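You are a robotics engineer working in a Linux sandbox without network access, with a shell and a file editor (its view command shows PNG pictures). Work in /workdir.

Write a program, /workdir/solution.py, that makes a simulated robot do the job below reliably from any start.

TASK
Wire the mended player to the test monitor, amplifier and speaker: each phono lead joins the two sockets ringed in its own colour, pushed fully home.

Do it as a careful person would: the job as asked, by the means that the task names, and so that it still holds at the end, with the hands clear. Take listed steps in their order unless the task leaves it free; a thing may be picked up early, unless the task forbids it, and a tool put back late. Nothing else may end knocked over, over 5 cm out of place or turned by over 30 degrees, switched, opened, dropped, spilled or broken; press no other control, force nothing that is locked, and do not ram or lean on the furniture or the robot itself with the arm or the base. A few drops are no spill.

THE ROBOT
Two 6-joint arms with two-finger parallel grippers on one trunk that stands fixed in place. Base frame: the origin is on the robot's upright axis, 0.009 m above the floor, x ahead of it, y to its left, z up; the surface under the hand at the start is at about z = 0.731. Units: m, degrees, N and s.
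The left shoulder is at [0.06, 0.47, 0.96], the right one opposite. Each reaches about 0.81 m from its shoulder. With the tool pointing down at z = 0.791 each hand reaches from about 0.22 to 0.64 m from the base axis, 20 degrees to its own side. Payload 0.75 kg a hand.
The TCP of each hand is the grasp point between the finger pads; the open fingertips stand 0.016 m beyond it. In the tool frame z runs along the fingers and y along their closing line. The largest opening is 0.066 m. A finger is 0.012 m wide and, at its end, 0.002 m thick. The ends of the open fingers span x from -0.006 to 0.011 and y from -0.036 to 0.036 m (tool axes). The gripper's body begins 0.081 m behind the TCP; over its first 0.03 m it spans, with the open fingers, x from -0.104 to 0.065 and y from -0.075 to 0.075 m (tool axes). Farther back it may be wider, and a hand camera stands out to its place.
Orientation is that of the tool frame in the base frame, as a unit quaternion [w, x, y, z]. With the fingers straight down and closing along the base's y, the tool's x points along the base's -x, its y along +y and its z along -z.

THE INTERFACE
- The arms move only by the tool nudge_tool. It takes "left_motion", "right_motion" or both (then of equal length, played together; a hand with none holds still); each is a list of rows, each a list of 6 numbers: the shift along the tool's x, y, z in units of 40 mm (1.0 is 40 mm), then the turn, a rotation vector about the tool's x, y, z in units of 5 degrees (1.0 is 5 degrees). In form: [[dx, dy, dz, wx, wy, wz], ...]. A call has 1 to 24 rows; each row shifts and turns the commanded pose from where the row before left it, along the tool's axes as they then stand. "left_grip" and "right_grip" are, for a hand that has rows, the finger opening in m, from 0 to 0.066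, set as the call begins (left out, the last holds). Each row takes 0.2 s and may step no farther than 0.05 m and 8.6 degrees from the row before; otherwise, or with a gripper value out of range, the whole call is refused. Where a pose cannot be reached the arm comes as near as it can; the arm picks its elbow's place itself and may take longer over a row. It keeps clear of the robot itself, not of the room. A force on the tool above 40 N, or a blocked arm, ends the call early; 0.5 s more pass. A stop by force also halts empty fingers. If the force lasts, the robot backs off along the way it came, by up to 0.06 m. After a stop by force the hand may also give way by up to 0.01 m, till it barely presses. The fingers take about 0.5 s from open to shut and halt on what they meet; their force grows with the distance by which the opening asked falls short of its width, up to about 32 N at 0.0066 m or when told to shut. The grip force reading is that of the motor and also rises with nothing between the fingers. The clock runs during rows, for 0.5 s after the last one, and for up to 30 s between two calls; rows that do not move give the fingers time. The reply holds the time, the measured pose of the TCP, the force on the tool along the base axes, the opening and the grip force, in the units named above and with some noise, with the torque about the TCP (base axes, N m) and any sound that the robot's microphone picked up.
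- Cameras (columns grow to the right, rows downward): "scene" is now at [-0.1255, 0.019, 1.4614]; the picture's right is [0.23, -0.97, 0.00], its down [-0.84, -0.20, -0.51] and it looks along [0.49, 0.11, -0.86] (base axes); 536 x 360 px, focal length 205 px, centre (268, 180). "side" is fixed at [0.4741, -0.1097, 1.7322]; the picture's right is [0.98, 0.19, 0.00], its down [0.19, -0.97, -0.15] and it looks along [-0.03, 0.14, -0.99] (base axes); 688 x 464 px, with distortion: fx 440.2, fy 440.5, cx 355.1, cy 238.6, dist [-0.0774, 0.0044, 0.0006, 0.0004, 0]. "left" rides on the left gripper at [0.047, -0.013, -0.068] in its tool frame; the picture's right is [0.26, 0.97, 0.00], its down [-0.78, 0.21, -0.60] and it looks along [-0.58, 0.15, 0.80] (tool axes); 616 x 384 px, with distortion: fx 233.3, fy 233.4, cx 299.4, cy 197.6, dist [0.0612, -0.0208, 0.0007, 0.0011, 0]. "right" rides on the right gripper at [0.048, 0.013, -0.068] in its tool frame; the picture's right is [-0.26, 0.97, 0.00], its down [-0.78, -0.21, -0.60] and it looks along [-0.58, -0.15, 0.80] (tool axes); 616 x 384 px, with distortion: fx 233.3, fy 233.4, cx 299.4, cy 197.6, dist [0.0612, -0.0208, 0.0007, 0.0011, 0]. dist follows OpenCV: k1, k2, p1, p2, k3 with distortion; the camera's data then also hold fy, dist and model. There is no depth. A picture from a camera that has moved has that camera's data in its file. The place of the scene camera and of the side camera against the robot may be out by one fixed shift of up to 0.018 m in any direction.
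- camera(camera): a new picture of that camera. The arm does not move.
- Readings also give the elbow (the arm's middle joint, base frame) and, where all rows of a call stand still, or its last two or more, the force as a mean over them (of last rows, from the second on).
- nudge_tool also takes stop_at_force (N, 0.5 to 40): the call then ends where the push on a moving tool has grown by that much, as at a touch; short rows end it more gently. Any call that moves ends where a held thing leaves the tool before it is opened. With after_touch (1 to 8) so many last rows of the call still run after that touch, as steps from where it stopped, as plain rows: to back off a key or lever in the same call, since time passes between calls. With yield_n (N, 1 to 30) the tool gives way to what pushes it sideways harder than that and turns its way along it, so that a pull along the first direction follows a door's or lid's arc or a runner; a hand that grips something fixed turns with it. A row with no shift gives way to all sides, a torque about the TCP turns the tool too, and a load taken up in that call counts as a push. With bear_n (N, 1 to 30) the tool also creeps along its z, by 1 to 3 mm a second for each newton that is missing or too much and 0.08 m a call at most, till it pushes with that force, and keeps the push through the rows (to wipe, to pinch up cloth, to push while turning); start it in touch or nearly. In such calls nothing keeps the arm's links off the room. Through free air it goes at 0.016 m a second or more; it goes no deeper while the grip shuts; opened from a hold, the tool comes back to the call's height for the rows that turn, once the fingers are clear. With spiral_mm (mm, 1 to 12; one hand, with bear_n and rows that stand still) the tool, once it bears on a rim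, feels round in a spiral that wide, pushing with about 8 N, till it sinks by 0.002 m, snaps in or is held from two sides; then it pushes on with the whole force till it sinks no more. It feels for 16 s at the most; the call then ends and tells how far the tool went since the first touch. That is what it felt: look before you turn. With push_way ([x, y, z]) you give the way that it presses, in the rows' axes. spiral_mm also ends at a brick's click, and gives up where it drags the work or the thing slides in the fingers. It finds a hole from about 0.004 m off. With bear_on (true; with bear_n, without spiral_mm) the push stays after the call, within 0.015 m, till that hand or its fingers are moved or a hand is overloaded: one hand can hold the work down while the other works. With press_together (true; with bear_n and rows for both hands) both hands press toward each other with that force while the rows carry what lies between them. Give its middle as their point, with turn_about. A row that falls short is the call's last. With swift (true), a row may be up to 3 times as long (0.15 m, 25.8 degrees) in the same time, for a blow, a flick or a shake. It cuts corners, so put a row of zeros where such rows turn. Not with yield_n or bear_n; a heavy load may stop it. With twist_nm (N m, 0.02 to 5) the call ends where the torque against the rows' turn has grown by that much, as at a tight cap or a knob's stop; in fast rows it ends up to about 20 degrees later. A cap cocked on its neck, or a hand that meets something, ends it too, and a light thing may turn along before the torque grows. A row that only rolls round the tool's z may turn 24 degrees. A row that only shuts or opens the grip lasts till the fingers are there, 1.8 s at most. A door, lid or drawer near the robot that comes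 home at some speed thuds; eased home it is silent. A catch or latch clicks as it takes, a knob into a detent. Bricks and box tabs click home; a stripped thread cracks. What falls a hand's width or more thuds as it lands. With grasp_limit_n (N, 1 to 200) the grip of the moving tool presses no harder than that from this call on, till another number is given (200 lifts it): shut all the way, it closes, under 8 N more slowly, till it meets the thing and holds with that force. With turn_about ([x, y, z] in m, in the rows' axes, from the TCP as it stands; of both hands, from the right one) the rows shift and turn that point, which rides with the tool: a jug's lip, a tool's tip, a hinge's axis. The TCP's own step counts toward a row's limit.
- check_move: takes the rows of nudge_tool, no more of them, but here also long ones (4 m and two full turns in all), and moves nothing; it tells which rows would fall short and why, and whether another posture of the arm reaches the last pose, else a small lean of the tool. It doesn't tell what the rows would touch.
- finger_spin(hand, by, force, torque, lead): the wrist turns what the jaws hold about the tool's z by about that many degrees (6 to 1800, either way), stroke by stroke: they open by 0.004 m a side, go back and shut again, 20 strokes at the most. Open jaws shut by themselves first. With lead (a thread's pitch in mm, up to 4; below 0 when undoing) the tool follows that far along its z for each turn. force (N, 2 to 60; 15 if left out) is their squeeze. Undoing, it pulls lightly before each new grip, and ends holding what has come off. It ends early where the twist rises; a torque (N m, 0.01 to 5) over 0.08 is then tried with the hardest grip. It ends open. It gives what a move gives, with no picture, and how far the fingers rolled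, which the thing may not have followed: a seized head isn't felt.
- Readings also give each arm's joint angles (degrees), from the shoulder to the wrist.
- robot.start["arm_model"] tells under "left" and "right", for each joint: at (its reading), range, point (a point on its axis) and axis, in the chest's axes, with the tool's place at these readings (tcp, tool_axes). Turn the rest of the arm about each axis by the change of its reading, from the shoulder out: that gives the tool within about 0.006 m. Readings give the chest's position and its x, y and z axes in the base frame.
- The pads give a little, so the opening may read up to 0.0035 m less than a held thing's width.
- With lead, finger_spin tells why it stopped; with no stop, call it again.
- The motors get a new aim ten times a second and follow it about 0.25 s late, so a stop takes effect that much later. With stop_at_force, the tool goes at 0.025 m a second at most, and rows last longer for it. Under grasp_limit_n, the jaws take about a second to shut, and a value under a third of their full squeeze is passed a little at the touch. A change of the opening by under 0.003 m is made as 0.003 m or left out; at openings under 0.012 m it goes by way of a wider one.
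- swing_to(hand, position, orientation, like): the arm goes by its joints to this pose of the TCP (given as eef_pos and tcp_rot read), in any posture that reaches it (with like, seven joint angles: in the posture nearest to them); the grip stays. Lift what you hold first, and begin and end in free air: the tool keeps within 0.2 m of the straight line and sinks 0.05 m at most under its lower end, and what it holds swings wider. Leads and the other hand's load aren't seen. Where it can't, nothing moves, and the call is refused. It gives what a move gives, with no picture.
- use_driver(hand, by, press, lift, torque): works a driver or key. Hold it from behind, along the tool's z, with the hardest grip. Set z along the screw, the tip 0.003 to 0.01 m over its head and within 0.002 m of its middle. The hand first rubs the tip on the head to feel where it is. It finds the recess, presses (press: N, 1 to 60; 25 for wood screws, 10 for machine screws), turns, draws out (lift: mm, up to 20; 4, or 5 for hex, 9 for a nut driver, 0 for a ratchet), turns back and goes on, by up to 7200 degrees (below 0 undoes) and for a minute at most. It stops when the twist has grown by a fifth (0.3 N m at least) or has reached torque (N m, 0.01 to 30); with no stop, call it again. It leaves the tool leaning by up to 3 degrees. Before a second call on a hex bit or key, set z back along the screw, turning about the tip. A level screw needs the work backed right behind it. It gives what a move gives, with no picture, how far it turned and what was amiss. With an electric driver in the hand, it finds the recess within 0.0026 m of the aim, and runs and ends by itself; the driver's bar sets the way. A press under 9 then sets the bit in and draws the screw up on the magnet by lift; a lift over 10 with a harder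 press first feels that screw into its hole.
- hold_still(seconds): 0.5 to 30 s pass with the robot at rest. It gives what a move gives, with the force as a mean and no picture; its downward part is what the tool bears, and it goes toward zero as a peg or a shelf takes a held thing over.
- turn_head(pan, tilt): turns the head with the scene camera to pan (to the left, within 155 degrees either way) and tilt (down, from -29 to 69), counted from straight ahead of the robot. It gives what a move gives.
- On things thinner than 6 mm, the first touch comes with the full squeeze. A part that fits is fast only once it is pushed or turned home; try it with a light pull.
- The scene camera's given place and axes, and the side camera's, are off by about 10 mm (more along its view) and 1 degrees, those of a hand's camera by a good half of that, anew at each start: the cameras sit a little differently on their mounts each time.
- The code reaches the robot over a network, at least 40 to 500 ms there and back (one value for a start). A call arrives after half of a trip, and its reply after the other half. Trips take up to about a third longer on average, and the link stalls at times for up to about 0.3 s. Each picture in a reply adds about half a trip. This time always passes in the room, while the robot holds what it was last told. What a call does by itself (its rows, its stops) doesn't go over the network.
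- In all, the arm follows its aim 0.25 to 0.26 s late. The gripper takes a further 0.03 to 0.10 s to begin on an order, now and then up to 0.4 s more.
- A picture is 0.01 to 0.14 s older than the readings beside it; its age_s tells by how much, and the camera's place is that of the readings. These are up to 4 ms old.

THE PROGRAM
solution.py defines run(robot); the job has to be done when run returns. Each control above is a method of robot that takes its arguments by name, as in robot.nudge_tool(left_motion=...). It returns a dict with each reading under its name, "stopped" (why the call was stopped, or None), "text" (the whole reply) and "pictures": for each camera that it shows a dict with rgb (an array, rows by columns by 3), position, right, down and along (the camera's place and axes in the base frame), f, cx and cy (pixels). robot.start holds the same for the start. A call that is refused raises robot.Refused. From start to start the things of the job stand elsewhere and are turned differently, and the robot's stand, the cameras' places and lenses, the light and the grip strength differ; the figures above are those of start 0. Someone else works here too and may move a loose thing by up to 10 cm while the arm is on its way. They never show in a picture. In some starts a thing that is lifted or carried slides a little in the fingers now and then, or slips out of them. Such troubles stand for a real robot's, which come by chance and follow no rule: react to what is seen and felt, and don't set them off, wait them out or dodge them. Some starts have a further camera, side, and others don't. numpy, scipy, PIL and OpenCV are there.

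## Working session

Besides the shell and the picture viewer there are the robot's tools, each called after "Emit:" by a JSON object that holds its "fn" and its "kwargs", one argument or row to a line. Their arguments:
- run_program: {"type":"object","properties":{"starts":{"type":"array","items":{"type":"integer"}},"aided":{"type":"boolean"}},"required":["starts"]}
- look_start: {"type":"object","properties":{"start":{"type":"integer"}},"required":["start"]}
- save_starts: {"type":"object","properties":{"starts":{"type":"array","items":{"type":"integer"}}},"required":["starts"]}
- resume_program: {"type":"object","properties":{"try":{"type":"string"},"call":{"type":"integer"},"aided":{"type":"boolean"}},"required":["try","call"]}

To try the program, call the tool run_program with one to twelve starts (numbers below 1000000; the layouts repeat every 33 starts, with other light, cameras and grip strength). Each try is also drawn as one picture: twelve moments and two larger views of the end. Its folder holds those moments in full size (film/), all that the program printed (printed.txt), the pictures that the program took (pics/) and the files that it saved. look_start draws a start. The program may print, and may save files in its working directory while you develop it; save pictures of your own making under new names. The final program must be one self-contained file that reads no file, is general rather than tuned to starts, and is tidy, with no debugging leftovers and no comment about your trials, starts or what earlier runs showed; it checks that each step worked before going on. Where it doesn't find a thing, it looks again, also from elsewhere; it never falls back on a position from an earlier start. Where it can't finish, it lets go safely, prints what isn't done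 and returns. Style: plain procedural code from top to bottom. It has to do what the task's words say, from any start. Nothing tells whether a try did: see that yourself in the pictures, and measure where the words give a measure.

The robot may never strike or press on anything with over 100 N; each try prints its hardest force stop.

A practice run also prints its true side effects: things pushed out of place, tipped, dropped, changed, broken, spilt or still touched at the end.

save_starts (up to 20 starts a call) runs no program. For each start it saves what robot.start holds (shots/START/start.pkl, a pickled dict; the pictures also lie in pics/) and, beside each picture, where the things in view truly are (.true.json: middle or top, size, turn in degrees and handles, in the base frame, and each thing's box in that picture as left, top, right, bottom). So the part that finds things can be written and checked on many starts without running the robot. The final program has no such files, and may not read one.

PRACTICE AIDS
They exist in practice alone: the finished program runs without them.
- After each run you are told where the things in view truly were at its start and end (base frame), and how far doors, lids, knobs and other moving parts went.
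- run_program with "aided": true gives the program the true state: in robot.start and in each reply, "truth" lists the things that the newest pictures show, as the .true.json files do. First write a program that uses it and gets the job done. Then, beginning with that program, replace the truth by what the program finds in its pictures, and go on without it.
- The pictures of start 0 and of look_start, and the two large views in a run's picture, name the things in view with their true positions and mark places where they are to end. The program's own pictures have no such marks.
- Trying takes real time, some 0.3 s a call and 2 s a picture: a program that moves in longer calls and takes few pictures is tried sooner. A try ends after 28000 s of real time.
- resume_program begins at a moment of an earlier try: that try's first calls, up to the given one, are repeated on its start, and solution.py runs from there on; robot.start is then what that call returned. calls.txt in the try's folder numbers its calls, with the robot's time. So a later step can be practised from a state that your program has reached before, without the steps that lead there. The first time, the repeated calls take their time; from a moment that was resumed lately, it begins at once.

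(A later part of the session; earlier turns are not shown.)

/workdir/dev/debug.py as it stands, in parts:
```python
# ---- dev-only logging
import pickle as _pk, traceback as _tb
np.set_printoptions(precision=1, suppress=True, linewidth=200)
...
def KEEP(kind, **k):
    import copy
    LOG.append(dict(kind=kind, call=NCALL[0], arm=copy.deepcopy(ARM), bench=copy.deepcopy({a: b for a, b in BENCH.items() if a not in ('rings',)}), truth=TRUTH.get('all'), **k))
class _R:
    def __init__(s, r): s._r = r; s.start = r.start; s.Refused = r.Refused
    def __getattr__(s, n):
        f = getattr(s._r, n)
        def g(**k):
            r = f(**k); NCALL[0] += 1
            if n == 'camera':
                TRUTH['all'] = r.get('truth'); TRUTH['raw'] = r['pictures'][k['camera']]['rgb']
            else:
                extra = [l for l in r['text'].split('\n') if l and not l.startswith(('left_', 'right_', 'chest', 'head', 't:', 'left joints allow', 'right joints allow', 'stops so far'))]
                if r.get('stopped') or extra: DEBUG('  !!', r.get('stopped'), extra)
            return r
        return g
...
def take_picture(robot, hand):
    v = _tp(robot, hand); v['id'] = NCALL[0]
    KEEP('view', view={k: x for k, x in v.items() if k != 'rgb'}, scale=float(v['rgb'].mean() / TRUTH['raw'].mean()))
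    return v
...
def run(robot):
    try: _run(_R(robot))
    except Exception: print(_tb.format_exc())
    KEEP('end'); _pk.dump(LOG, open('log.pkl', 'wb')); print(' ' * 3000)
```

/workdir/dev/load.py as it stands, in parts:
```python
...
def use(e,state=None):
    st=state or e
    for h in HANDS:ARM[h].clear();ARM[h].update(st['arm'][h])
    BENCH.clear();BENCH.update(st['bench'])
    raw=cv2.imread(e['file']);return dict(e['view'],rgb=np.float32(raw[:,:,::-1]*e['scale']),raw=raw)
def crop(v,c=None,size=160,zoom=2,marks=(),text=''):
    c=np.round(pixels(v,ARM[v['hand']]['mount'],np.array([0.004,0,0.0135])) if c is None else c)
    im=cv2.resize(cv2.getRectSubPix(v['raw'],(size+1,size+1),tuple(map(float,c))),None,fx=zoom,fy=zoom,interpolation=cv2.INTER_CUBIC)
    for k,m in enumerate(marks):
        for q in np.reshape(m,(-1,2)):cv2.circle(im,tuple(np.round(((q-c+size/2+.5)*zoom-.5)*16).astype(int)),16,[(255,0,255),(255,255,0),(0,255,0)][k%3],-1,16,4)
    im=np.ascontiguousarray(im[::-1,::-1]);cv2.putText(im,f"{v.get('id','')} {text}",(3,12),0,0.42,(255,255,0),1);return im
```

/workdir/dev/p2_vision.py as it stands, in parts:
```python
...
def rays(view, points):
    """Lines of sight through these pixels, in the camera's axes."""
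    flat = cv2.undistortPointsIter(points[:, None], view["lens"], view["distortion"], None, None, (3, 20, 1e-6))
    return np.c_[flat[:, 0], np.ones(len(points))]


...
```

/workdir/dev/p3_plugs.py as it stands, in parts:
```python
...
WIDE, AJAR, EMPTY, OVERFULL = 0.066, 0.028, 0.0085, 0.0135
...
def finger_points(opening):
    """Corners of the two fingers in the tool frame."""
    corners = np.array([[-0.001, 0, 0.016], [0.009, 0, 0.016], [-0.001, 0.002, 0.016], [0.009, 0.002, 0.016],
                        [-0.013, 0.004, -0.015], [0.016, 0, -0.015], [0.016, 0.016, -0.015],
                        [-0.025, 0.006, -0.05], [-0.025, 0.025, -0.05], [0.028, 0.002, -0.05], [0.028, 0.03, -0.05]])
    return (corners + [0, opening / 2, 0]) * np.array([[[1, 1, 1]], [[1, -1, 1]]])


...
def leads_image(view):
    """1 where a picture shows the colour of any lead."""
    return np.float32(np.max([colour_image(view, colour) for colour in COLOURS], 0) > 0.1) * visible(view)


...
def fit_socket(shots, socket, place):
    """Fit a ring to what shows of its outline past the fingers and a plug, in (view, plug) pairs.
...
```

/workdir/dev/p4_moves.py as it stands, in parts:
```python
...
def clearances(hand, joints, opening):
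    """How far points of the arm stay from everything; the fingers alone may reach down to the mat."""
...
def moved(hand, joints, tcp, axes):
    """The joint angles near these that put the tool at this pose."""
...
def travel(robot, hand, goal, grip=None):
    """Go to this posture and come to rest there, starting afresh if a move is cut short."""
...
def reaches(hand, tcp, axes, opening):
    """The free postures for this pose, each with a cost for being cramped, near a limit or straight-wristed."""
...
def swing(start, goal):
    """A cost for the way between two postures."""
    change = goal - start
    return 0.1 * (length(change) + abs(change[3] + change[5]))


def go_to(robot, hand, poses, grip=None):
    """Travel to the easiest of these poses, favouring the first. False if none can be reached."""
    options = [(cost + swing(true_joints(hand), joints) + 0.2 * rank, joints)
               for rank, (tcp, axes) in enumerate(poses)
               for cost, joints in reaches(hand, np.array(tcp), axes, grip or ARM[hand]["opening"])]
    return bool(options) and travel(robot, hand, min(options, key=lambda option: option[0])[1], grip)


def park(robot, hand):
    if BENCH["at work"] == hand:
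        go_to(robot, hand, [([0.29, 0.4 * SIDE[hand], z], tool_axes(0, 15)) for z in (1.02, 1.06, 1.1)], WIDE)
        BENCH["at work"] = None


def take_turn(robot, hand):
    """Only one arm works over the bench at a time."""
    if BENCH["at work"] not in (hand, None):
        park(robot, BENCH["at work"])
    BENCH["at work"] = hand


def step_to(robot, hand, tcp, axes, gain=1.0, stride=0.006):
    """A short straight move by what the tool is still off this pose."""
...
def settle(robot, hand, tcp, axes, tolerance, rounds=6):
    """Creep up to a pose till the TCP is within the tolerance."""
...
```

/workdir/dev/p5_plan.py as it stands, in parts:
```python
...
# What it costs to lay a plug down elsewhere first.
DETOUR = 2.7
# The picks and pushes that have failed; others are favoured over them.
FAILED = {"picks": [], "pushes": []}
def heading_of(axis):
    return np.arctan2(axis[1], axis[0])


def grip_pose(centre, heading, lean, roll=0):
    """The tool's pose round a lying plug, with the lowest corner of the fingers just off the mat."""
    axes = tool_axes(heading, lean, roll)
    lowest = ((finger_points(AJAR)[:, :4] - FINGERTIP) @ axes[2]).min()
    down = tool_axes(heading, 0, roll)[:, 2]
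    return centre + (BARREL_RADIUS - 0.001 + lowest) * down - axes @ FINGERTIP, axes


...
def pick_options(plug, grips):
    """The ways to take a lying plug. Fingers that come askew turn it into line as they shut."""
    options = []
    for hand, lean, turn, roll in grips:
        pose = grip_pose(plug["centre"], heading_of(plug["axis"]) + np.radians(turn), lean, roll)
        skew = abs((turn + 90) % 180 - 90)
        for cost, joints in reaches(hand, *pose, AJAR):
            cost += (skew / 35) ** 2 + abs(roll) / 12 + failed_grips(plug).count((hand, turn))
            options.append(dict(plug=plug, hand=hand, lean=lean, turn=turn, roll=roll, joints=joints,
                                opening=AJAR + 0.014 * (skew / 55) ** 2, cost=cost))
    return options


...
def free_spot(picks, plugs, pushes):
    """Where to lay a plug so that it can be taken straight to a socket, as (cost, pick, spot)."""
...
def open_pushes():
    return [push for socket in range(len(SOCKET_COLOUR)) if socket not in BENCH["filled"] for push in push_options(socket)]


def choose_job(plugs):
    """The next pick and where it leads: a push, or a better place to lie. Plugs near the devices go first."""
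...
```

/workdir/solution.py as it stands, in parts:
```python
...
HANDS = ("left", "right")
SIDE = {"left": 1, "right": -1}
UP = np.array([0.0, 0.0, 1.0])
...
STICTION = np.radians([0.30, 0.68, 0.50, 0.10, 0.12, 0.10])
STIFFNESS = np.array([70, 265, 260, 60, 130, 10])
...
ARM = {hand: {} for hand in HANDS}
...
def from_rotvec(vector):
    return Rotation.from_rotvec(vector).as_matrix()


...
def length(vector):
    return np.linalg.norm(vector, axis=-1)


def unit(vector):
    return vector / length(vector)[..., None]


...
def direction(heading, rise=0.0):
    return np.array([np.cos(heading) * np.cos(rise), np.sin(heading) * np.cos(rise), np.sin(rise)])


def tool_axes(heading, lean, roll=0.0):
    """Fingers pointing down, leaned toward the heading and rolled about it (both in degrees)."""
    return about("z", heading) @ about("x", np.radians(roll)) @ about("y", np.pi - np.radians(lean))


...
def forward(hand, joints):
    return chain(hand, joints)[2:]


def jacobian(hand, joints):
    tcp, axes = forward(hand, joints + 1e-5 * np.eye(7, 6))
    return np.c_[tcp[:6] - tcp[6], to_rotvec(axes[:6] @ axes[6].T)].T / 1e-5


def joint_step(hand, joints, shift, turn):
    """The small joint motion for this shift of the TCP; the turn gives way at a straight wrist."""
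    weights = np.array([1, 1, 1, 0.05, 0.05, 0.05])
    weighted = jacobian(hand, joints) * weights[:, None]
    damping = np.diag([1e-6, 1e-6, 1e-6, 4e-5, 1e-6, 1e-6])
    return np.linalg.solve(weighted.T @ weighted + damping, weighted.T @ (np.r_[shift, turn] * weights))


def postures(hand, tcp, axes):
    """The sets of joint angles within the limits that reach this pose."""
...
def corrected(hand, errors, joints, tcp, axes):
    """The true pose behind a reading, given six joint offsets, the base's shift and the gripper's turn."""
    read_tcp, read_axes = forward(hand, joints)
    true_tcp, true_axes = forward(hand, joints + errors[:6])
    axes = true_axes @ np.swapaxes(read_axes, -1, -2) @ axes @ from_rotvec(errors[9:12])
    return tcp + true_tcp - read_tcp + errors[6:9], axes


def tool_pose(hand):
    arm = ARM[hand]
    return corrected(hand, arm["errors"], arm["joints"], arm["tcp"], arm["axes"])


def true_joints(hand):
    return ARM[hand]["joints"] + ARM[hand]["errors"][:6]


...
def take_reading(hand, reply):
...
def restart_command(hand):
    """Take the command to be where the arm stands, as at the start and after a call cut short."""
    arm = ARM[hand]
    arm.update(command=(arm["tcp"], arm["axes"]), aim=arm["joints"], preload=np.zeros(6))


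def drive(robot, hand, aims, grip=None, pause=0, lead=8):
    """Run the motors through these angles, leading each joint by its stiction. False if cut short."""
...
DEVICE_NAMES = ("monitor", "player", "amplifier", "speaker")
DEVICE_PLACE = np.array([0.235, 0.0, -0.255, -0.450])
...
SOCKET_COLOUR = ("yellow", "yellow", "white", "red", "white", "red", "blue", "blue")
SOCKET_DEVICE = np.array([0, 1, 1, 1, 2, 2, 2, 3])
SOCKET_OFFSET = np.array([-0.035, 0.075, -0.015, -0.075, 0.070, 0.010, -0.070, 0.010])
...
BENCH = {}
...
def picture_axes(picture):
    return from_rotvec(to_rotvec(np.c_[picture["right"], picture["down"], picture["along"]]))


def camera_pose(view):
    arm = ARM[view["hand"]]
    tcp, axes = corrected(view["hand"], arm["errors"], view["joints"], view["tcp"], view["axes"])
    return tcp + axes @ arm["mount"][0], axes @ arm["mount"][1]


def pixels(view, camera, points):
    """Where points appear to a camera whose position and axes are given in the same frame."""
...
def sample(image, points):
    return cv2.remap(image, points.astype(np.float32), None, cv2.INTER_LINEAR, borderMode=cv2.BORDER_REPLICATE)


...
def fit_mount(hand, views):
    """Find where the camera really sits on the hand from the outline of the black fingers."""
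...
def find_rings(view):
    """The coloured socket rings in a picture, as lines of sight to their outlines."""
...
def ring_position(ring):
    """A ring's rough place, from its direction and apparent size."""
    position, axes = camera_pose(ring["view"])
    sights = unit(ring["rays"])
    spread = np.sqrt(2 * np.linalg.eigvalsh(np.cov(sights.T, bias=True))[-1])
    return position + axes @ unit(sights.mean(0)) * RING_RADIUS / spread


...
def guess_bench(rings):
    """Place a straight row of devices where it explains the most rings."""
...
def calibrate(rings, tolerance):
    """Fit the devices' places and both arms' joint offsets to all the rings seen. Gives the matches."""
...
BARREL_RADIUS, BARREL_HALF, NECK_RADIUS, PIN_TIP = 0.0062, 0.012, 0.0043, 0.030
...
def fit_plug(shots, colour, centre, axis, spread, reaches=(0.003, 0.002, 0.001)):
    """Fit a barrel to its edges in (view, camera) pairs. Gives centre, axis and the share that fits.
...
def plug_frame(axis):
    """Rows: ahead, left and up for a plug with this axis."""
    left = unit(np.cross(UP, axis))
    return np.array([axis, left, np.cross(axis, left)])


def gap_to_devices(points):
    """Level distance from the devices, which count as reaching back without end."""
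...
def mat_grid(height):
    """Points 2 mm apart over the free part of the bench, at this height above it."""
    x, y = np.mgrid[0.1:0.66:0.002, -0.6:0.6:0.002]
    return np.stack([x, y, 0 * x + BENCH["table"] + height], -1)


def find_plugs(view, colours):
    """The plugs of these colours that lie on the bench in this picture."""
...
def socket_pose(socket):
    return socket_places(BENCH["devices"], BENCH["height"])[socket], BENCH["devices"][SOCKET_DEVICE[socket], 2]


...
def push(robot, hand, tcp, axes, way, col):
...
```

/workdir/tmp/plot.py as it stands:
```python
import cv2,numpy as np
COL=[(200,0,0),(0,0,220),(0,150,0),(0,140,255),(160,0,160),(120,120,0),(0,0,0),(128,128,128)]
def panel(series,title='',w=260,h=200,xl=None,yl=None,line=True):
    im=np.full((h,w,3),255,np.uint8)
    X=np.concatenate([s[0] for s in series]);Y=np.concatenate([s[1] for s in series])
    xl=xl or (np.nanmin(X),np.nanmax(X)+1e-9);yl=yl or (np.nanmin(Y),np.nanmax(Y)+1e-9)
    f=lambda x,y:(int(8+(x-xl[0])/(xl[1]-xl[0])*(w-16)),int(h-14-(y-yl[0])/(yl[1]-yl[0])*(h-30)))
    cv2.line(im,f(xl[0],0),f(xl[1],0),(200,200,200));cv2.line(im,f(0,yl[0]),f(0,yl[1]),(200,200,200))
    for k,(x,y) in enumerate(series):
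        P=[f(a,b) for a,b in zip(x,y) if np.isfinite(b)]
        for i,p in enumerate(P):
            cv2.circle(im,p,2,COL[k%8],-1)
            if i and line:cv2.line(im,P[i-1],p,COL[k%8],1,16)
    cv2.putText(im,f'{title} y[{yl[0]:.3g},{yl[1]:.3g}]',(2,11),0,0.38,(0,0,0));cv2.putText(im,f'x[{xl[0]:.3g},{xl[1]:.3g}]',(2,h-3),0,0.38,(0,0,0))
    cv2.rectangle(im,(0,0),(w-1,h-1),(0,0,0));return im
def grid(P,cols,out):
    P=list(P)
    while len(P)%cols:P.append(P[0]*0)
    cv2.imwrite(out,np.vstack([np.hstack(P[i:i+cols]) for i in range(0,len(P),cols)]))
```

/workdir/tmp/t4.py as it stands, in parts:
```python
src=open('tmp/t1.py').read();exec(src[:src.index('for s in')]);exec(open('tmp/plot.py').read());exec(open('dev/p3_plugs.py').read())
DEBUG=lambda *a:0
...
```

```bash
cd /workdir && python3 - <<'EOF'
s=open('dev/p4_moves.py').read()
s=s.replace('''    """A cost for the way between two postures."""
    change = goal - start
    return 0.1 * (length(change) + abs(change[3] + change[5]))''','''    """A cost for the way between two postures, higher if it passes through a straight wrist."""
    change = goal - start
    return 0.1 * (length(change) + abs(change[3] + change[5])) + 0.5 * (start[4] * goal[4] < 0)''')
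open('dev/p4_moves.py','w').write(s)
s=open('dev/p5_plan.py').read()
s=s.replace("DETOUR = 2.7","DETOUR = 2.9")
open('dev/p5_plan.py','w').write(s)
EOF
cat > dev/p6_handling.py <<'EOF'


# ---------------------------------------------------- picking up and laying down

def way_out(hand, joints, opening):
    """The free way up from a low posture: straight up if there is room, else aslant."""
    tcp, axes = forward(hand, joints)
    ways = np.array([[x, 0, 0.045] for x in (0, -0.015, 0.015, -0.035, 0.035, 0.06)])
    return max(ways, key=lambda way: min(0.012, clearances(
        hand, np.linspace(joints, moved(hand, joints, tcp + way, axes), 5)[1:], opening).min()))


def look_at_plug(robot, hand, plug, within):
    """Measure a lying plug afresh from close by. False if it is no longer about where it was."""
    view = take_picture(robot, hand)
    guess = min(find_plugs(view, [plug["colour"]]), key=lambda found: length(found["centre"] - plug["centre"]), default=plug)
    if length(guess["centre"] - plug["centre"]) > within:
        guess = plug
    centre, axis, share = fit_plug([(view, camera_pose(view))], plug["colour"], guess["centre"], guess["axis"],
                                   np.array([0.01, 0.01, 0.001, 0.3, 0.03]), (0.004, 0.003, 0.002, 0.001))
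    DEBUG(" look", guess is plug, (centre - plug["centre"]) * 1000, (centre[2] - BENCH["table"]) * 1000, (axis - plug["axis"]) * 57, share, guess.get("crowded"))
    if share < 0.4 or axis @ plug["axis"] < 0.95:
        return False
    plug.update(centre=centre, axis=axis)
    return True


def in_room(view, held):
    """A held plug's centre and axis in the base frame when this picture was taken."""
    tcp, axes = corrected(view["hand"], ARM[view["hand"]]["errors"], view["joints"], view["tcp"], view["axes"])
    return tcp + axes @ held[0], axes @ held[1]


def measure_held(view, colour, held):
    """The centre and axis, in the tool frame, of the plug between the fingers, and how well they fit."""
    mount, fits = ARM[view["hand"]]["mount"], []
    for ahead, up, pitch in ((0, 0, 0), (0.005, 0, 0), (-0.005, 0, 0), (0, 0, 0.3), (0, 0, -0.3), (0, 0.003, 0), (0, -0.003, 0)):
        frame = plug_frame(held[1])
        fits.append(fit_plug([(view, mount)], colour, held[0] + [ahead, 0, up] @ frame, direction(0, pitch) @ frame,
                             np.array([0.001, 0.0005, 0.001, 0.01, 0.05])))
        if fits[0][2] > 0.7:
            break
    centre, axis, share = max(fits, key=lambda fit: fit[2] + 0.15 * (fit is fits[0]))
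    DEBUG(" held", centre * 1000, (centre - held[0]) * 1000, (axis - held[1]) * 57, share, len(fits))
    return (centre, axis), share


def well_held(held, lean):
    """Whether a plug sits in the fingers squarely enough to be pushed in."""
    axes = tool_axes(0, lean)
    ahead, _, up = axes @ (held[0] - FINGERTIP)
    return -0.005 < ahead < 0.008 and -0.001 < up < 0.008 and (axes @ held[1])[0] > np.cos(np.radians(11))


def let_go(robot, hand, opening=AJAR):
    drive(robot, hand, [], opening, pause=2)
    tcp, axes = tool_pose(hand)
    step_to(robot, hand, tcp + way_out(hand, true_joints(hand), opening), axes, stride=0.012)


def pick_up(robot, pick):
    """Take a lying plug by its barrel and lift it. Gives how it is held, or None."""
    hand, plug = pick["hand"], pick["plug"]

    def pose():
        return grip_pose(plug["centre"], heading_of(plug["axis"]) + np.radians(pick["turn"]), pick["lean"], pick["roll"])

    take_turn(robot, hand)
    out = way_out(hand, pick["joints"], pick["opening"])
    tcp, axes = pose()
    if not travel(robot, hand, moved(hand, pick["joints"], tcp + out, axes), pick["opening"]):
        return None
    for within, share, tolerance in ((0.025, 0.4, 0.003), (0.008, 0, 0.0015)):
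        if not look_at_plug(robot, hand, plug, within):
            return None
        tcp, axes = pose()
        settle(robot, hand, tcp + share * out, axes, tolerance)
    if look_at_plug(robot, hand, plug, 0):
        drive(robot, hand, [], 0.0, pause=2)
    DEBUG(" shut", ARM[hand]["opening"] * 1000, ARM[hand]["force"], (tool_pose(hand)[0] - pose()[0]) * 1000)
    if not EMPTY < ARM[hand]["opening"] < OVERFULL:
        return let_go(robot, hand, pick["opening"])
    tcp, axes = tool_pose(hand)
    along = tool_axes(0, pick["lean"])[0] * np.sign(np.cos(np.radians(pick["turn"])))
    held = (plug["centre"] - tcp) @ axes * [1, 0, 1], along
    step_to(robot, hand, tcp + out, axes, stride=0.012)
    if ARM[hand]["opening"] < EMPTY:
        return None
    return measure_held(take_picture(robot, hand), plug["colour"], held)[0]


def lay_down(robot, lay):
    hand, spot = lay["hand"], lay["plug"]
    tcp, axes = grip_pose(spot["centre"], heading_of(spot["axis"]) + np.radians(lay["turn"]), lay["lean"])
    travel(robot, hand, moved(hand, lay["joints"], tcp + way_out(hand, lay["joints"], AJAR), axes))
    if length(tool_pose(hand)[0] - tcp) < 0.1:
        settle(robot, hand, tcp + 0.002 * UP, axes, 0.002)
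    let_go(robot, hand)


# -------------------------------------------------------------- plugging in

def push_pose(push, place, held, short):
    """The tool's pose with the held plug in line with the socket, the barrel's middle this far from the ring."""
    way = direction(socket_pose(push["socket"])[1])
    axes = tool_axes(heading_of(way), push["lean"], push["roll"])
    axes = from_rotvec(np.cross(axes @ held[1], way)) @ axes
    return place - short * way - axes @ held[0], axes


def push_home(robot, hand, home, way):
    """Push straight toward this place of the TCP till the plug snaps in, then ease off. True if it snapped.

    The soft arm would sag under a plain push, so travel that fails to happen is turned into
    the joint deflections that give a force along the way alone."""
    arm, stride = ARM[hand], 0.002
    slopes = jacobian(hand, true_joints(hand))[:3]
    per_newton = way @ slopes / STIFFNESS
    give = way @ slopes @ per_newton
    snaps, load, asked, steps_left = arm["snaps"], 0.0, 0.0, 12
    depth = (tool_pose(hand)[0] - home) @ way
    variant = VARIANT()
    for step in range(70):
        off = tool_pose(hand)[0] - home
        gained, depth = off @ way - depth, off @ way
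        ahead, *sways = (joint_step(hand, true_joints(hand), line, np.zeros(3)) for line in plug_frame(way))
        short = max(asked - gained, -load * give) if depth > SEATED - PIN_TIP - 0.002 else 0
        load += short / give
        firm = load > 25 or length(arm["force"]) > 31
        steps_left -= 4 * (arm["snaps"] > snaps) + firm
        KEEP('push', hand=hand, depth=depth + 0.011, aside=off - depth * way, way=way, est=load, snapped=arm["snaps"] > snaps, variant=variant)
        if steps_left <= 0 or depth > 0.025:
            break
        asked = 0 if firm else stride
        aim = arm["aim"] + (asked - short) * ahead + short / give * per_newton - 0.4 * (plug_frame(way)[1:] @ off) @ sways
        if step == 0:
            arm["preload"] = STICTION * np.clip(2 * ahead, -1, 1)
        if load > (4 if variant else 20):
            sway = sways[step % 2] * (0.0007 + 0.00004 * load)
            going = drive(robot, hand, aim + np.outer([1, 1, -1, -1, 0], sway), pause=1)
        else:
            going = drive(robot, hand, [aim], pause=1, lead=0)
        if not going:
            return arm["snaps"] > snaps
    DEBUG(" pushed v%d" % variant, step, depth * 1000, load, arm["force"], arm["snaps"] > snaps)
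    arm["preload"] = np.zeros(6)
    drive(robot, hand, np.linspace(arm["aim"], arm["joints"], 4), pause=2, lead=0)
    return arm["snaps"] > snaps


def line_up(robot, push, held):
    """Bring the pin just in front of its socket. Gives the socket's place (or None) and how the plug is held."""
    hand, socket = push["hand"], push["socket"]
    colour, place, shots = SOCKET_COLOUR[socket], socket_pose(socket)[0], []
    for raised in (True, False):
        tcp, axes = push_pose(push, place, held, PIN_TIP + 0.011)
        if raised:
            aside = 0.022 * SIDE[hand] * axes[:, 1] - 0.06 * np.cross(axes[:, 1], axes @ held[1]) - 0.008 * axes @ held[1]
            if not travel(robot, hand, moved(hand, push["joints"], tcp + aside, axes)):
                return None, held
        else:
            settle(robot, hand, tcp, axes, 0.002)
        view = take_picture(robot, hand)
        now_held, share = measure_held(view, colour, held)
        ends = [pixels(view, ARM[hand]["mount"], centre + np.outer([-1, 1], BARREL_HALF * axis)) for centre, axis in (held, now_held)]
        if share > 0.4 and length(ends[1] - ends[0]).max() > 2.5:
            held = now_held
            DEBUG(" SLID")
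        if ARM[hand]["opening"] < EMPTY or not well_held(held, push["lean"]):
            return None, held
        rings = [ring_position(ring) for ring in find_rings(view) if ring["colour"] == colour]
        shots.append((view, in_room(view, held)))
        place, support = max((fit_socket(shots, socket, guess) for guess in [place] + rings if length(guess - place) < 0.04),
                             key=lambda fit: min(fit[1], 25))
        DEBUG(" ring", (place - socket_pose(socket)[0]) * 1000, support, len(rings))
        if raised and support < 12:
            return None, held
    settle(robot, hand, *push_pose(push, place, held, PIN_TIP + 0.006), 0.0012)
    return place, held


def look_at_socket(robot, hand, socket):
    """The plug that stands in a socket, as its centre and axis, or None. Notes where the device now is."""
    view, (place, yaw) = take_picture(robot, hand), socket_pose(socket)
    way = direction(yaw)
    fits = [fit_plug([(view, camera_pose(view))], SOCKET_COLOUR[socket], place + (run - SEATED) * way, way,
                     np.array([0.005, 0.005, 0.001, 0.05, 0.03])) for run in (0, -0.005, 0.005)]
    centre, axis, share = max(fits, key=lambda fit: fit[2])
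    place, support = max((fit_socket([(view, (centre, axis))], socket, guess) for guess in (place, centre + SEATED * way)),
                         key=lambda fit: fit[1])
    DEBUG(" socket", socket, (place - socket_pose(socket)[0]) * 1000, support, "plug", plug_frame(way) @ (centre - place) * 1000, (axis - way) * 57, share, SEAT(socket))
    if support >= 12:
        BENCH["devices"][SOCKET_DEVICE[socket], :2] += (place - socket_pose(socket)[0])[:2]
    return (centre, axis) if share > 0.4 and length(centre + SEATED * way - place) < 0.012 else None


def press_in(robot, push, centre, axis):
    """Take a plug that stands proud of its socket by the neck and push on the barrel's shoulder."""
    hand, (place, yaw) = push["hand"], socket_pose(push["socket"])
    along = tool_axes(0, push["lean"])[0]
    held = FINGERTIP + [BARREL_HALF + 0.0055, 0, 0.003] @ tool_axes(0, push["lean"]), along
    settle(robot, hand, *push_pose(push, centre - 0.017 * axis, held, -0.017), 0.0012)
    drive(robot, hand, [], 0.0, pause=2)
    DEBUG(" neck", ARM[hand]["opening"] * 1000); take_picture(robot, hand)
    snapped = push_home(robot, hand, push_pose(push, place, held, SEATED)[0], direction(yaw))
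    take_picture(robot, hand)
    let_go(robot, hand)
    return snapped


def plug_in(robot, push, held):
    """Push the held plug into its socket and let go. False if it didn't go in and is still held, or was lost."""
    hand, socket = push["hand"], push["socket"]
    way = direction(socket_pose(socket)[1])
    for _ in range(3):
        place, held = line_up(robot, push, held)
        if place is None:
            return False
        snapped = push_home(robot, hand, push_pose(push, place, held, SEATED)[0], way)
        view = take_picture(robot, hand)
        held = measure_held(view, SOCKET_COLOUR[socket], held)[0]
        centre, axis = in_room(view, held)
        depth, *aside = plug_frame(way) @ (centre + PIN_TIP * axis - place)
        DEBUG(" tip", depth * 1000, np.array(aside) * 1000, SEAT(socket))
        BENCH["devices"][SOCKET_DEVICE[socket], :2] += (place - socket_pose(socket)[0] + max(depth - PIN_TIP + SEATED, 0) * way)[:2]
        if snapped or (depth > 0.004 and axis @ way > 0.97):
            break
        tcp, axes = tool_pose(hand)
        step_to(robot, hand, tcp - 0.02 * way, axes)
    else:
        return False
    let_go(robot, hand)
    for _ in range(2):
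        standing = look_at_socket(robot, hand, socket)
        if snapped or not standing:
            break
        snapped = press_in(robot, push, *standing)
    if snapped or standing:
        BENCH["filled"][socket] = snapped
    return True
EOF
cat > dev/p7_task.py <<'EOF'


# ------------------------------------------------------------------ the job

def look_from(robot, hand, poses):
    """A picture from one of these poses, as a list that is empty if none can be reached."""
    return [take_picture(robot, hand)] if go_to(robot, hand, poses, WIDE) else []


def facing(socket, turn, lean, back, up):
    """Poses that look at a socket from a little way off."""
    place, yaw = socket_pose(socket)
    heading = yaw + np.radians(turn)
    return [(place - (back + more) * direction(heading) + (up + more) * UP, tool_axes(heading, lean)) for more in (0, 0.02, 0.04)]


def survey(robot):
    """Find the sockets, and calibrate the cameras and the arms on them."""
    for hand in HANDS:
        take_reading(hand, robot.start)
        restart_command(hand)
        arm, picture = ARM[hand], robot.start["pictures"][hand]
        mount = (picture["position"] - arm["tcp"]) @ arm["axes"], arm["axes"].T @ picture_axes(picture)
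        arm.update(given_mount=mount, mount=mount, errors=np.zeros(12), pin=FINGERTIP, snaps=0)
    # Till they have been seen, the devices are taken to stand as near as they can.
    BENCH.update({"devices": np.c_[np.full(4, 0.42), DEVICE_PLACE, np.zeros(4)], "height": 0.78, "table": 0.74,
                  "filled": {}, "at work": None})
    views = {hand: [] for hand in HANDS}
    for hand in sorted(HANDS, key=lambda hand: abs(ARM[hand]["tcp"][1])):
        for y, heading, lean in ((0.16, -60, 10), (0.13, 0, 38), (0.30, 0, 36)):
            axes = tool_axes(np.radians(heading * SIDE[hand]), lean)
            views[hand] += look_from(robot, hand, [([0.3, y * SIDE[hand], 0.94], axes)])
        fit_mount(hand, views[hand])
    rings = [ring for hand in HANDS for view in views[hand] for ring in find_rings(view)]
    guess_bench(rings)
    calibrate(rings, 0.08)
    calibrate(rings, 0.04)
    for hand, sockets in (("left", (0, 1, 2)), ("right", (7, 6, 5))):
        take_turn(robot, hand)
        for socket, (turn, *stand) in zip(sockets, ((0, 45, 0.1, 0.07), (0, 35, 0.08, 0.07), (-45, 30, 0.13, 0.09))):
            views[hand] += look_from(robot, hand, facing(socket, turn * SIDE[hand], *stand))
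        for poses in over_mat(hand)[:2]:
            views[hand] += look_from(robot, hand, poses)
        fit_mount(hand, views[hand])
    calibrate([ring for hand in HANDS for view in views[hand] for ring in find_rings(view)], 0.04)
    for h in HANDS: DEBUG(h, len(views[h]), ARM[h]['errors'] * np.repeat([57.3, 57.3, 1000, 57.3], 3), (ARM[h]['mount'][0] - ARM[h]['given_mount'][0]) * 1000)


def over_mat(hand):
    """Viewpoints over the mat, each with a few heights to choose from."""
    x = (BENCH["devices"][1, 0] + 0.2) / 2
    return [[([x, y * SIDE[hand], z], tool_axes(np.radians(heading * SIDE[hand]), lean)) for z in (0.89, 0.92, 0.95)]
            for y, heading, lean in ((0.1, -90, 0), (0.24, -90, 0), (0.05, 0, -10), (0.2, 0, -10), (0.38, -90, 0))]


def scan(robot):
    """Look over the mat from one place after another till every loose plug has been seen."""
    wanted = collections.Counter(colour for socket, colour in enumerate(SOCKET_COLOUR) if socket not in BENCH["filled"])
    first, second = sorted(HANDS, key=lambda hand: hand != BENCH["at work"])
    grid, clutter, sightings, plugs = mat_grid(0.003)[::2, ::2], False, [], []
    for hand, viewpoints in ((first, slice(2)), (second, slice(2)), (second, slice(2, None)), (first, slice(2, None))):
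        take_turn(robot, hand)
        for view in (view for poses in over_mat(hand)[viewpoints] for view in look_from(robot, hand, poses)):
            camera = camera_pose(view)
            sightings += find_plugs(view, wanted)
            clutter |= (sample(leads_image(view), pixels(view, camera, grid)) > 0.5) & (unit(grid - camera[0])[..., 2] < -0.4)
        plugs = []
        for plug in sorted(sightings, key=lambda plug: plug["doubt"]):
            alike = [other for other in plugs if other["colour"] == plug["colour"]]
            if len(alike) < wanted[plug["colour"]] and all(length(plug["centre"] - other["centre"]) > 0.014 for other in alike):
                plugs.append(plug)
        if len(plugs) == wanted.total():
            break
    BENCH["clutter"] = grid[clutter & (gap_to_devices(grid) > 0.01)]
    DEBUG("scan", len(plugs), "of", wanted.total(), " ".join("%s(%.0f,%.0f,%.0f%s)" % (p["colour"][0], *p["centre"][:2] * 1000, heading_of(p["axis"]) * 57.3, " c%.1f" % p["crowded"] if p["crowded"] > 0.05 else "") for p in plugs))
    return plugs


def describe(o): return "%s %s/%s/%s c%.1f q%s" % (o["hand"], o["lean"], o.get("turn"), o["roll"], o["cost"], np.degrees(o["joints"]).round().astype(int)), o.get("socket") if "socket" in o else (o["plug"]["colour"], (o["plug"]["centre"][:2] * 1000).round().tolist(), round(heading_of(o["plug"]["axis"]) * 57.3))


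def do_job(robot, plugs, pick, target):
    """Take a plug to its socket, or to a better place to lie. One that won't go in is laid down again."""
    hand, plug = pick["hand"], pick["plug"]
    DEBUG("=====", *describe(pick), "->", *describe(target))
    held = pick_up(robot, pick)
    if not held:
        FAILED["picks"].append((plug["centre"], (hand, pick["turn"])))
        DEBUG("FAILED pick")
        return
    ARM[hand]["pin"] = held[0] + PIN_TIP * held[1]
    if "socket" not in target:
        lay_down(robot, target)
    elif not plug_in(robot, target, held):
        FAILED["pushes"].append((target["socket"], hand, target["lean"]))
        DEBUG("FAILED push")
        if ARM[hand]["opening"] > EMPTY:
            lay_down(robot, free_spot([dict(pick, joints=true_joints(hand))], plugs, open_pushes())[2] or pick)
    ARM[hand]["pin"] = FINGERTIP


def run(robot):
    survey(robot)
    for _ in range(20):
        if len(BENCH["filled"]) == len(SOCKET_COLOUR):
            break
        plugs = scan(robot)
        pick, target = choose_job(plugs)
        if not pick:
            break
        do_job(robot, plugs, pick, target)
    park(robot, BENCH["at work"])
    DEBUG("RESULT", BENCH["filled"])
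EOF
cat > dev/mk.sh <<'EOF'
#!/bin/sh
# mk.sh -> solution.py with logging
cd /workdir; cat dev/p[0-9]*.py dev/debug.py "$@" > solution.py; python3 -c "import ast;ast.parse(open('solution.py').read())"
EOF
python3 - <<'EOF'
s=open('/workdir/dev/debug.py').read()
s=s.replace("class _R:",'''_V = [0]
def VARIANT():
    _V[0] += 1; return (_V[0] + int(BENCH['height'] * 1e5)) % 2
def SEAT(socket):
    T = TRUTH.get('all') or []
    d = [t for t in T if DEVICE_NAMES[SOCKET_DEVICE[socket]] in t['name']]
    if not d: return ''
    F = plug_frame(direction(np.radians(d[0]['yaw'] + 90)))
    P = [((np.array(t['centre']) - d[0]['centre']) @ F.T - [-[.1014, .105, .105, .1045][SOCKET_DEVICE[socket]], SOCKET_OFFSET[socket], 0.036 - d[0]['size'][2] / 2], t['tilt']) for t in T if t['name'] == SOCKET_COLOUR[socket] + ' phono plug']
    if not P: return ''
    p = min(P, key=lambda p: length(p[0]))
    return 'TRUE %s tilt %d' % (p[0] * 1000, p[1])
class _R:''').replace("if a not in ('rings',)","if a not in ('clutter',)").replace("import pickle as _pk,","import time as _tm, pickle as _pk,").replace("KEEP('end');","DEBUG('cpu', _tm.process_time()); KEEP('end');")
open('/workdir/dev/debug.py','w').write(s)
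EOF
sh dev/mk.sh; python3 -m pyflakes solution.py 2>&1 | head; wc solution.py
cat > tmp/t9.py <<'EOF'
exec(open('/workdir/dev/load.py').read())
DEBUG=lambda *a:print(*a);SEAT=lambda s:''
for d,jobs in(('009:0',((1,28,50,59,132),(0,43,145,152,220),(6,35,237,242,302),(7,43,318,323,390))),('009:10',((0,43,132,137,196),(6,35,211,216,270)))):
    E=load(d)
    for s,lean,a,b,c in jobs:
        print('==',d,s);shots=[];held=(np.array([.0045,0,.013]),tool_axes(0,lean)[0]);place=None
        for i in(a,b):
            v=use(E[i]);place=socket_pose(s)[0] if place is None else place
            held=measure_held(v,SOCKET_COLOUR[s],held)[0];shots.append((v,in_room(v,held)));place,sup=fit_socket(shots,s,place);print((place-socket_pose(s)[0])*1000,sup,well_held(held,lean))
        v=use(E[c]);take_picture=lambda *a:v;look_at_socket(None,v['hand'],s)
EOF
python3 tmp/t9.py
```

```text
python3.13: No module named pyflakes
 1289  8104 65688 solution.py
== 009:0 1
 held [ 4.05 -0.4  12.6 ] [-0.45 -0.4  -0.4 ] [0.64 0.13 1.16] 0.5 7
[-0.35 -0.53  1.84] 48 True
 held [ 4.46 -0.27 12.34] [ 0.41  0.13 -0.26] [-0.08  0.05 -0.14] 0.4 7
[-1.28 -0.33  2.19] 0 True
 socket 1 [ 0.47 -0.37  1.28] 29 plug [-21.14  -1.2    3.83] [-0.01  0.28 -0.51] 0.6875 
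== 009:0 0
 held [ 5.15  0.11 13.04] [0.65 0.11 0.04] [-0.45 -0.07 -0.49] 0.5 7
[-1.31 -0.43  0.33] 48 True
 held [ 5.15  0.18 12.94] [ 0.    0.07 -0.11] [ 0.13 -0.03  0.14] 0.55 7
[-2.2  -0.57  0.8 ] 0 True
 socket 0 [ 1.22 -3.51  2.75] 35 plug [-15.38   0.54  -2.51] [-0.02  0.29 -0.33] 0.65625 
== 009:0 6
 held [ 5.29 -0.33 12.95] [ 0.79 -0.33 -0.05] [-1.33  0.2  -1.99] 0.9565217391304348 1
[-1.39 -0.12  0.03] 18 True
 held [ 5.39 -0.23 12.35] [ 0.1   0.1  -0.59] [-0.39  0.05 -0.61] 0.8260869565217391 1
[-2.67 -0.15  1.11] 12 True
 socket 6 [ 0.04 -1.81  0.95] 31 plug [-17.83   0.65   0.9 ] [ 0.01 -1.06 -0.17] 0.6875 
== 009:0 7
 held [ 6.62 -0.39 11.57] [ 2.12 -0.39 -1.43] [-1.36  0.27 -1.51] 0.9545454545454546 1
[-1.32 -0.35  0.32] 26 True
 held [ 6.83 -0.25 10.82] [ 0.2   0.13 -0.75] [-0.34 -0.08 -0.4 ] 0.8260869565217391 1
[-0.82 -0.34 -0.01] 12 False
 socket 7 [ 3.08 -2.68  2.67] 34 plug [-15.64   0.44  -2.31] [-0.45 -1.89 -0.09] 0.71875 
== 009:10 0
 held [ 4.42  0.24 12.34] [-0.08  0.24 -0.66] [-0.46  0.23 -0.5 ] 0.55 7
[-2.42  0.25  0.24] 48 True
 held [ 4.14  0.18 12.03] [-0.29 -0.06 -0.32] [-1.44  0.23 -1.65] 0.65 7
[-2.4   0.24  0.22] 3 True
 socket 0 [ 0.14 -1.77  1.05] 36 plug [-18.49  -0.16  -1.05] [-0.04  0.29 -0.22] 0.6875 
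== 009:10 6
 held [ 4.67 -0.24 13.14] [ 0.17 -0.24  0.14] [-0.3   0.07 -0.43] 1.0 1
[-0.46  0.33  0.17] 19 True
 held [ 4.73 -0.24 13.11] [ 0.06 -0.   -0.03] [ 0.23 -0.05  0.34] 0.8095238095238095 1
[-1.15  0.25  0.68] 12 True
 socket 6 [ 0.35 -1.62  1.47] 34 plug [-20.21   0.25   0.36] [ 0.   -0.24  0.09] 0.71875 
```

```bash
cd /workdir && cat > tmp/t10.py <<'EOF'
exec(open('/workdir/dev/load.py').read())
L=[]
for d,ids in(('009:0',(59,152,242)),('009:10',(137,216)),('009:19',(54,149,232))):
    E=load(d)
    for i in ids:
        v=use(E[i]);M=[]
        for f in pixels(v,ARM[v['hand']]['mount'],finger_points(v['opening'])):
            h=cv2.convexHull(np.float32(f))[:,0];M.append(np.linspace(h,np.roll(h,1,0),25))
        v['raw']=np.uint8(255*(v['raw']/255)**.6);L.append(crop(v,None,150,2,M))
grid(L,4,'tmp/a.png')
EOF
rm tmp/a.png; python3 tmp/t10.py
```

```text
(no output)
```

View /workdir/tmp/a.png

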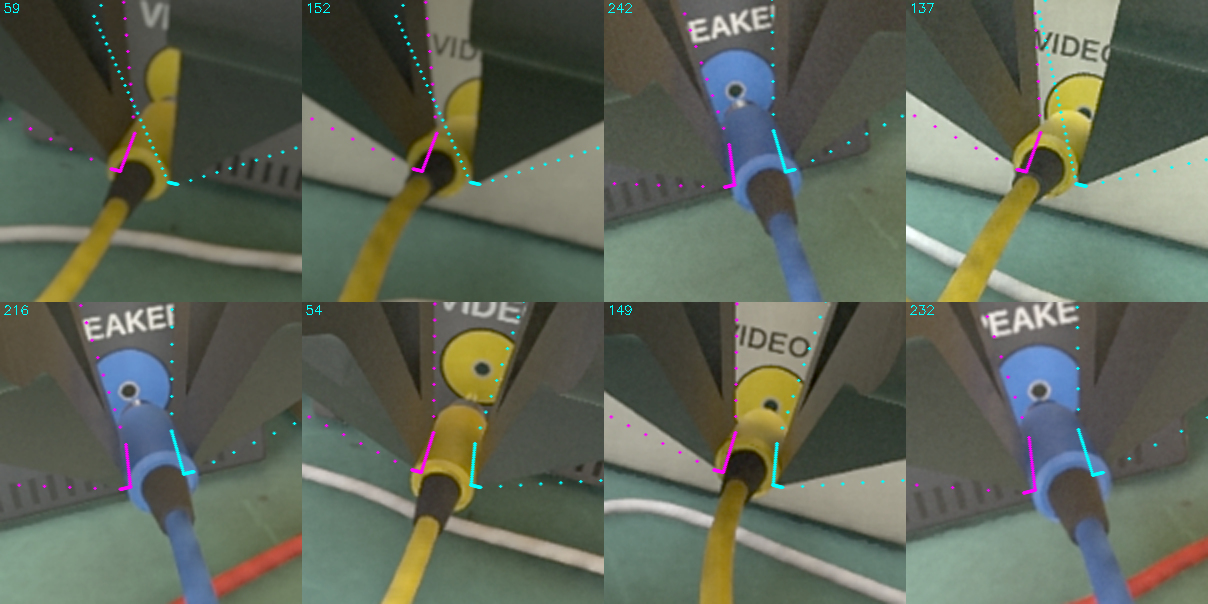

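```bash
cd /workdir && cat > tmp/t11.py <<'EOF'
exec(open('/workdir/dev/load.py').read())
for d,i,off,pts in(('009:0',59,(0,0),((171,178),(175,130),(180,55))),('009:0',152,(302,0),((477,120),(483,38),(490,2))),('009:10',137,(906,0),((1082,180),(1100,100),(1115,10)))):
    E=load(d);v=use(E[i]);m=ARM['left']['mount'];c=np.round(pixels(v,m,np.array([0.004,0,0.0135])))
    p=c+75-(np.array(pts)-off)/2;r=rays(v,p)@m[1].T
    print(m[0]*1000,[(m[0]+x*(-v['opening']/2-m[0][1])/x[1])*1000 for x in r])
EOF
python3 tmp/t11.py
```

```text
[ 51.63 -20.93 -74.84] [array([ 6.6 , -5.45, 19.02]), array([ 2.06, -5.45,  6.18]), array([ -3.01,  -5.45, -11.35])]
[ 51.63 -20.93 -74.84] [array([ 1.76, -5.45,  2.92]), array([ -3.91,  -5.45, -14.85]), array([ -8.95,  -5.45, -18.76])]
[ 50.44 -15.9  -72.57] [array([ 2.83, -5.45, 26.79]), array([-14.04,  -5.45,  17.59]), array([-24.56,  -5.45,  -1.75])]
```

```bash
cd /workdir && python3 - <<'EOF'
s=open('dev/p3_plugs.py').read()
s=s.replace("[0.016, 0, -0.015]","[-0.002, 0.003, -0.015]").replace("[0.028, 0.002, -0.05]","[-0.013, 0.006, -0.05]")
open('dev/p3_plugs.py','w').write(s)
s=open('dev/p5_plan.py').read()
s=s.replace('''def grip_pose(centre, heading, lean, roll=0):
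    """The tool's pose round a lying plug, with the lowest corner of the fingers just off the mat."""
''','''def grip_pose(plug, lean, turn, roll):
    """The tool's pose round a lying plug, with the lowest corner of the fingers just off the mat."""
    centre, heading = plug["centre"] - 0.0025 * plug["axis"], heading_of(plug["axis"]) + np.radians(turn)
''').replace('''        pose = grip_pose(plug["centre"], heading_of(plug["axis"]) + np.radians(turn), lean, roll)
''','').replace("reaches(hand, *pose, AJAR)","reaches(hand, *grip_pose(plug, lean, turn, roll), AJAR)")
open('dev/p5_plan.py','w').write(s)
s=open('dev/p6_handling.py').read()
s=s.replace('''        return grip_pose(plug["centre"], heading_of(plug["axis"]) + np.radians(pick["turn"]), pick["lean"], pick["roll"])''','''        return grip_pose(plug, pick["lean"], pick["turn"], pick["roll"])''')
s=s.replace('''    hand, spot = lay["hand"], lay["plug"]
    tcp, axes = grip_pose(spot["centre"], heading_of(spot["axis"]) + np.radians(lay["turn"]), lay["lean"])''','''    hand = lay["hand"]
    tcp, axes = grip_pose(lay["plug"], lay["lean"], lay["turn"], lay["roll"])''')
s=s.replace("-0.005 < ahead < 0.008 and","-0.006 < ahead < 0.011 and")
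open('dev/p6_handling.py','w').write(s)
EOF
python3 tmp/t9.py | grep -v -E "held|socket"; sh dev/mk.sh
```

```text
== 009:0 1
[-0.35 -0.53  1.84] 48 True
[-0.69 -0.49  1.81] 4 True
== 009:0 0
[-1.31 -0.43  0.33] 48 True
[-1.64 -0.45  0.48] 11 True
== 009:0 6
[-1.39 -0.12  0.03] 18 True
[-2.68 -0.16  1.11] 12 True
== 009:0 7
[-1.32 -0.35  0.32] 26 True
[-0.79 -0.35 -0.03] 13 True
== 009:10 0
[-2.42  0.25  0.24] 48 True
[-1.26  0.43 -0.42] 14 True
== 009:10 6
[-0.46  0.33  0.17] 19 True
[-1.15  0.25  0.68] 12 True
```

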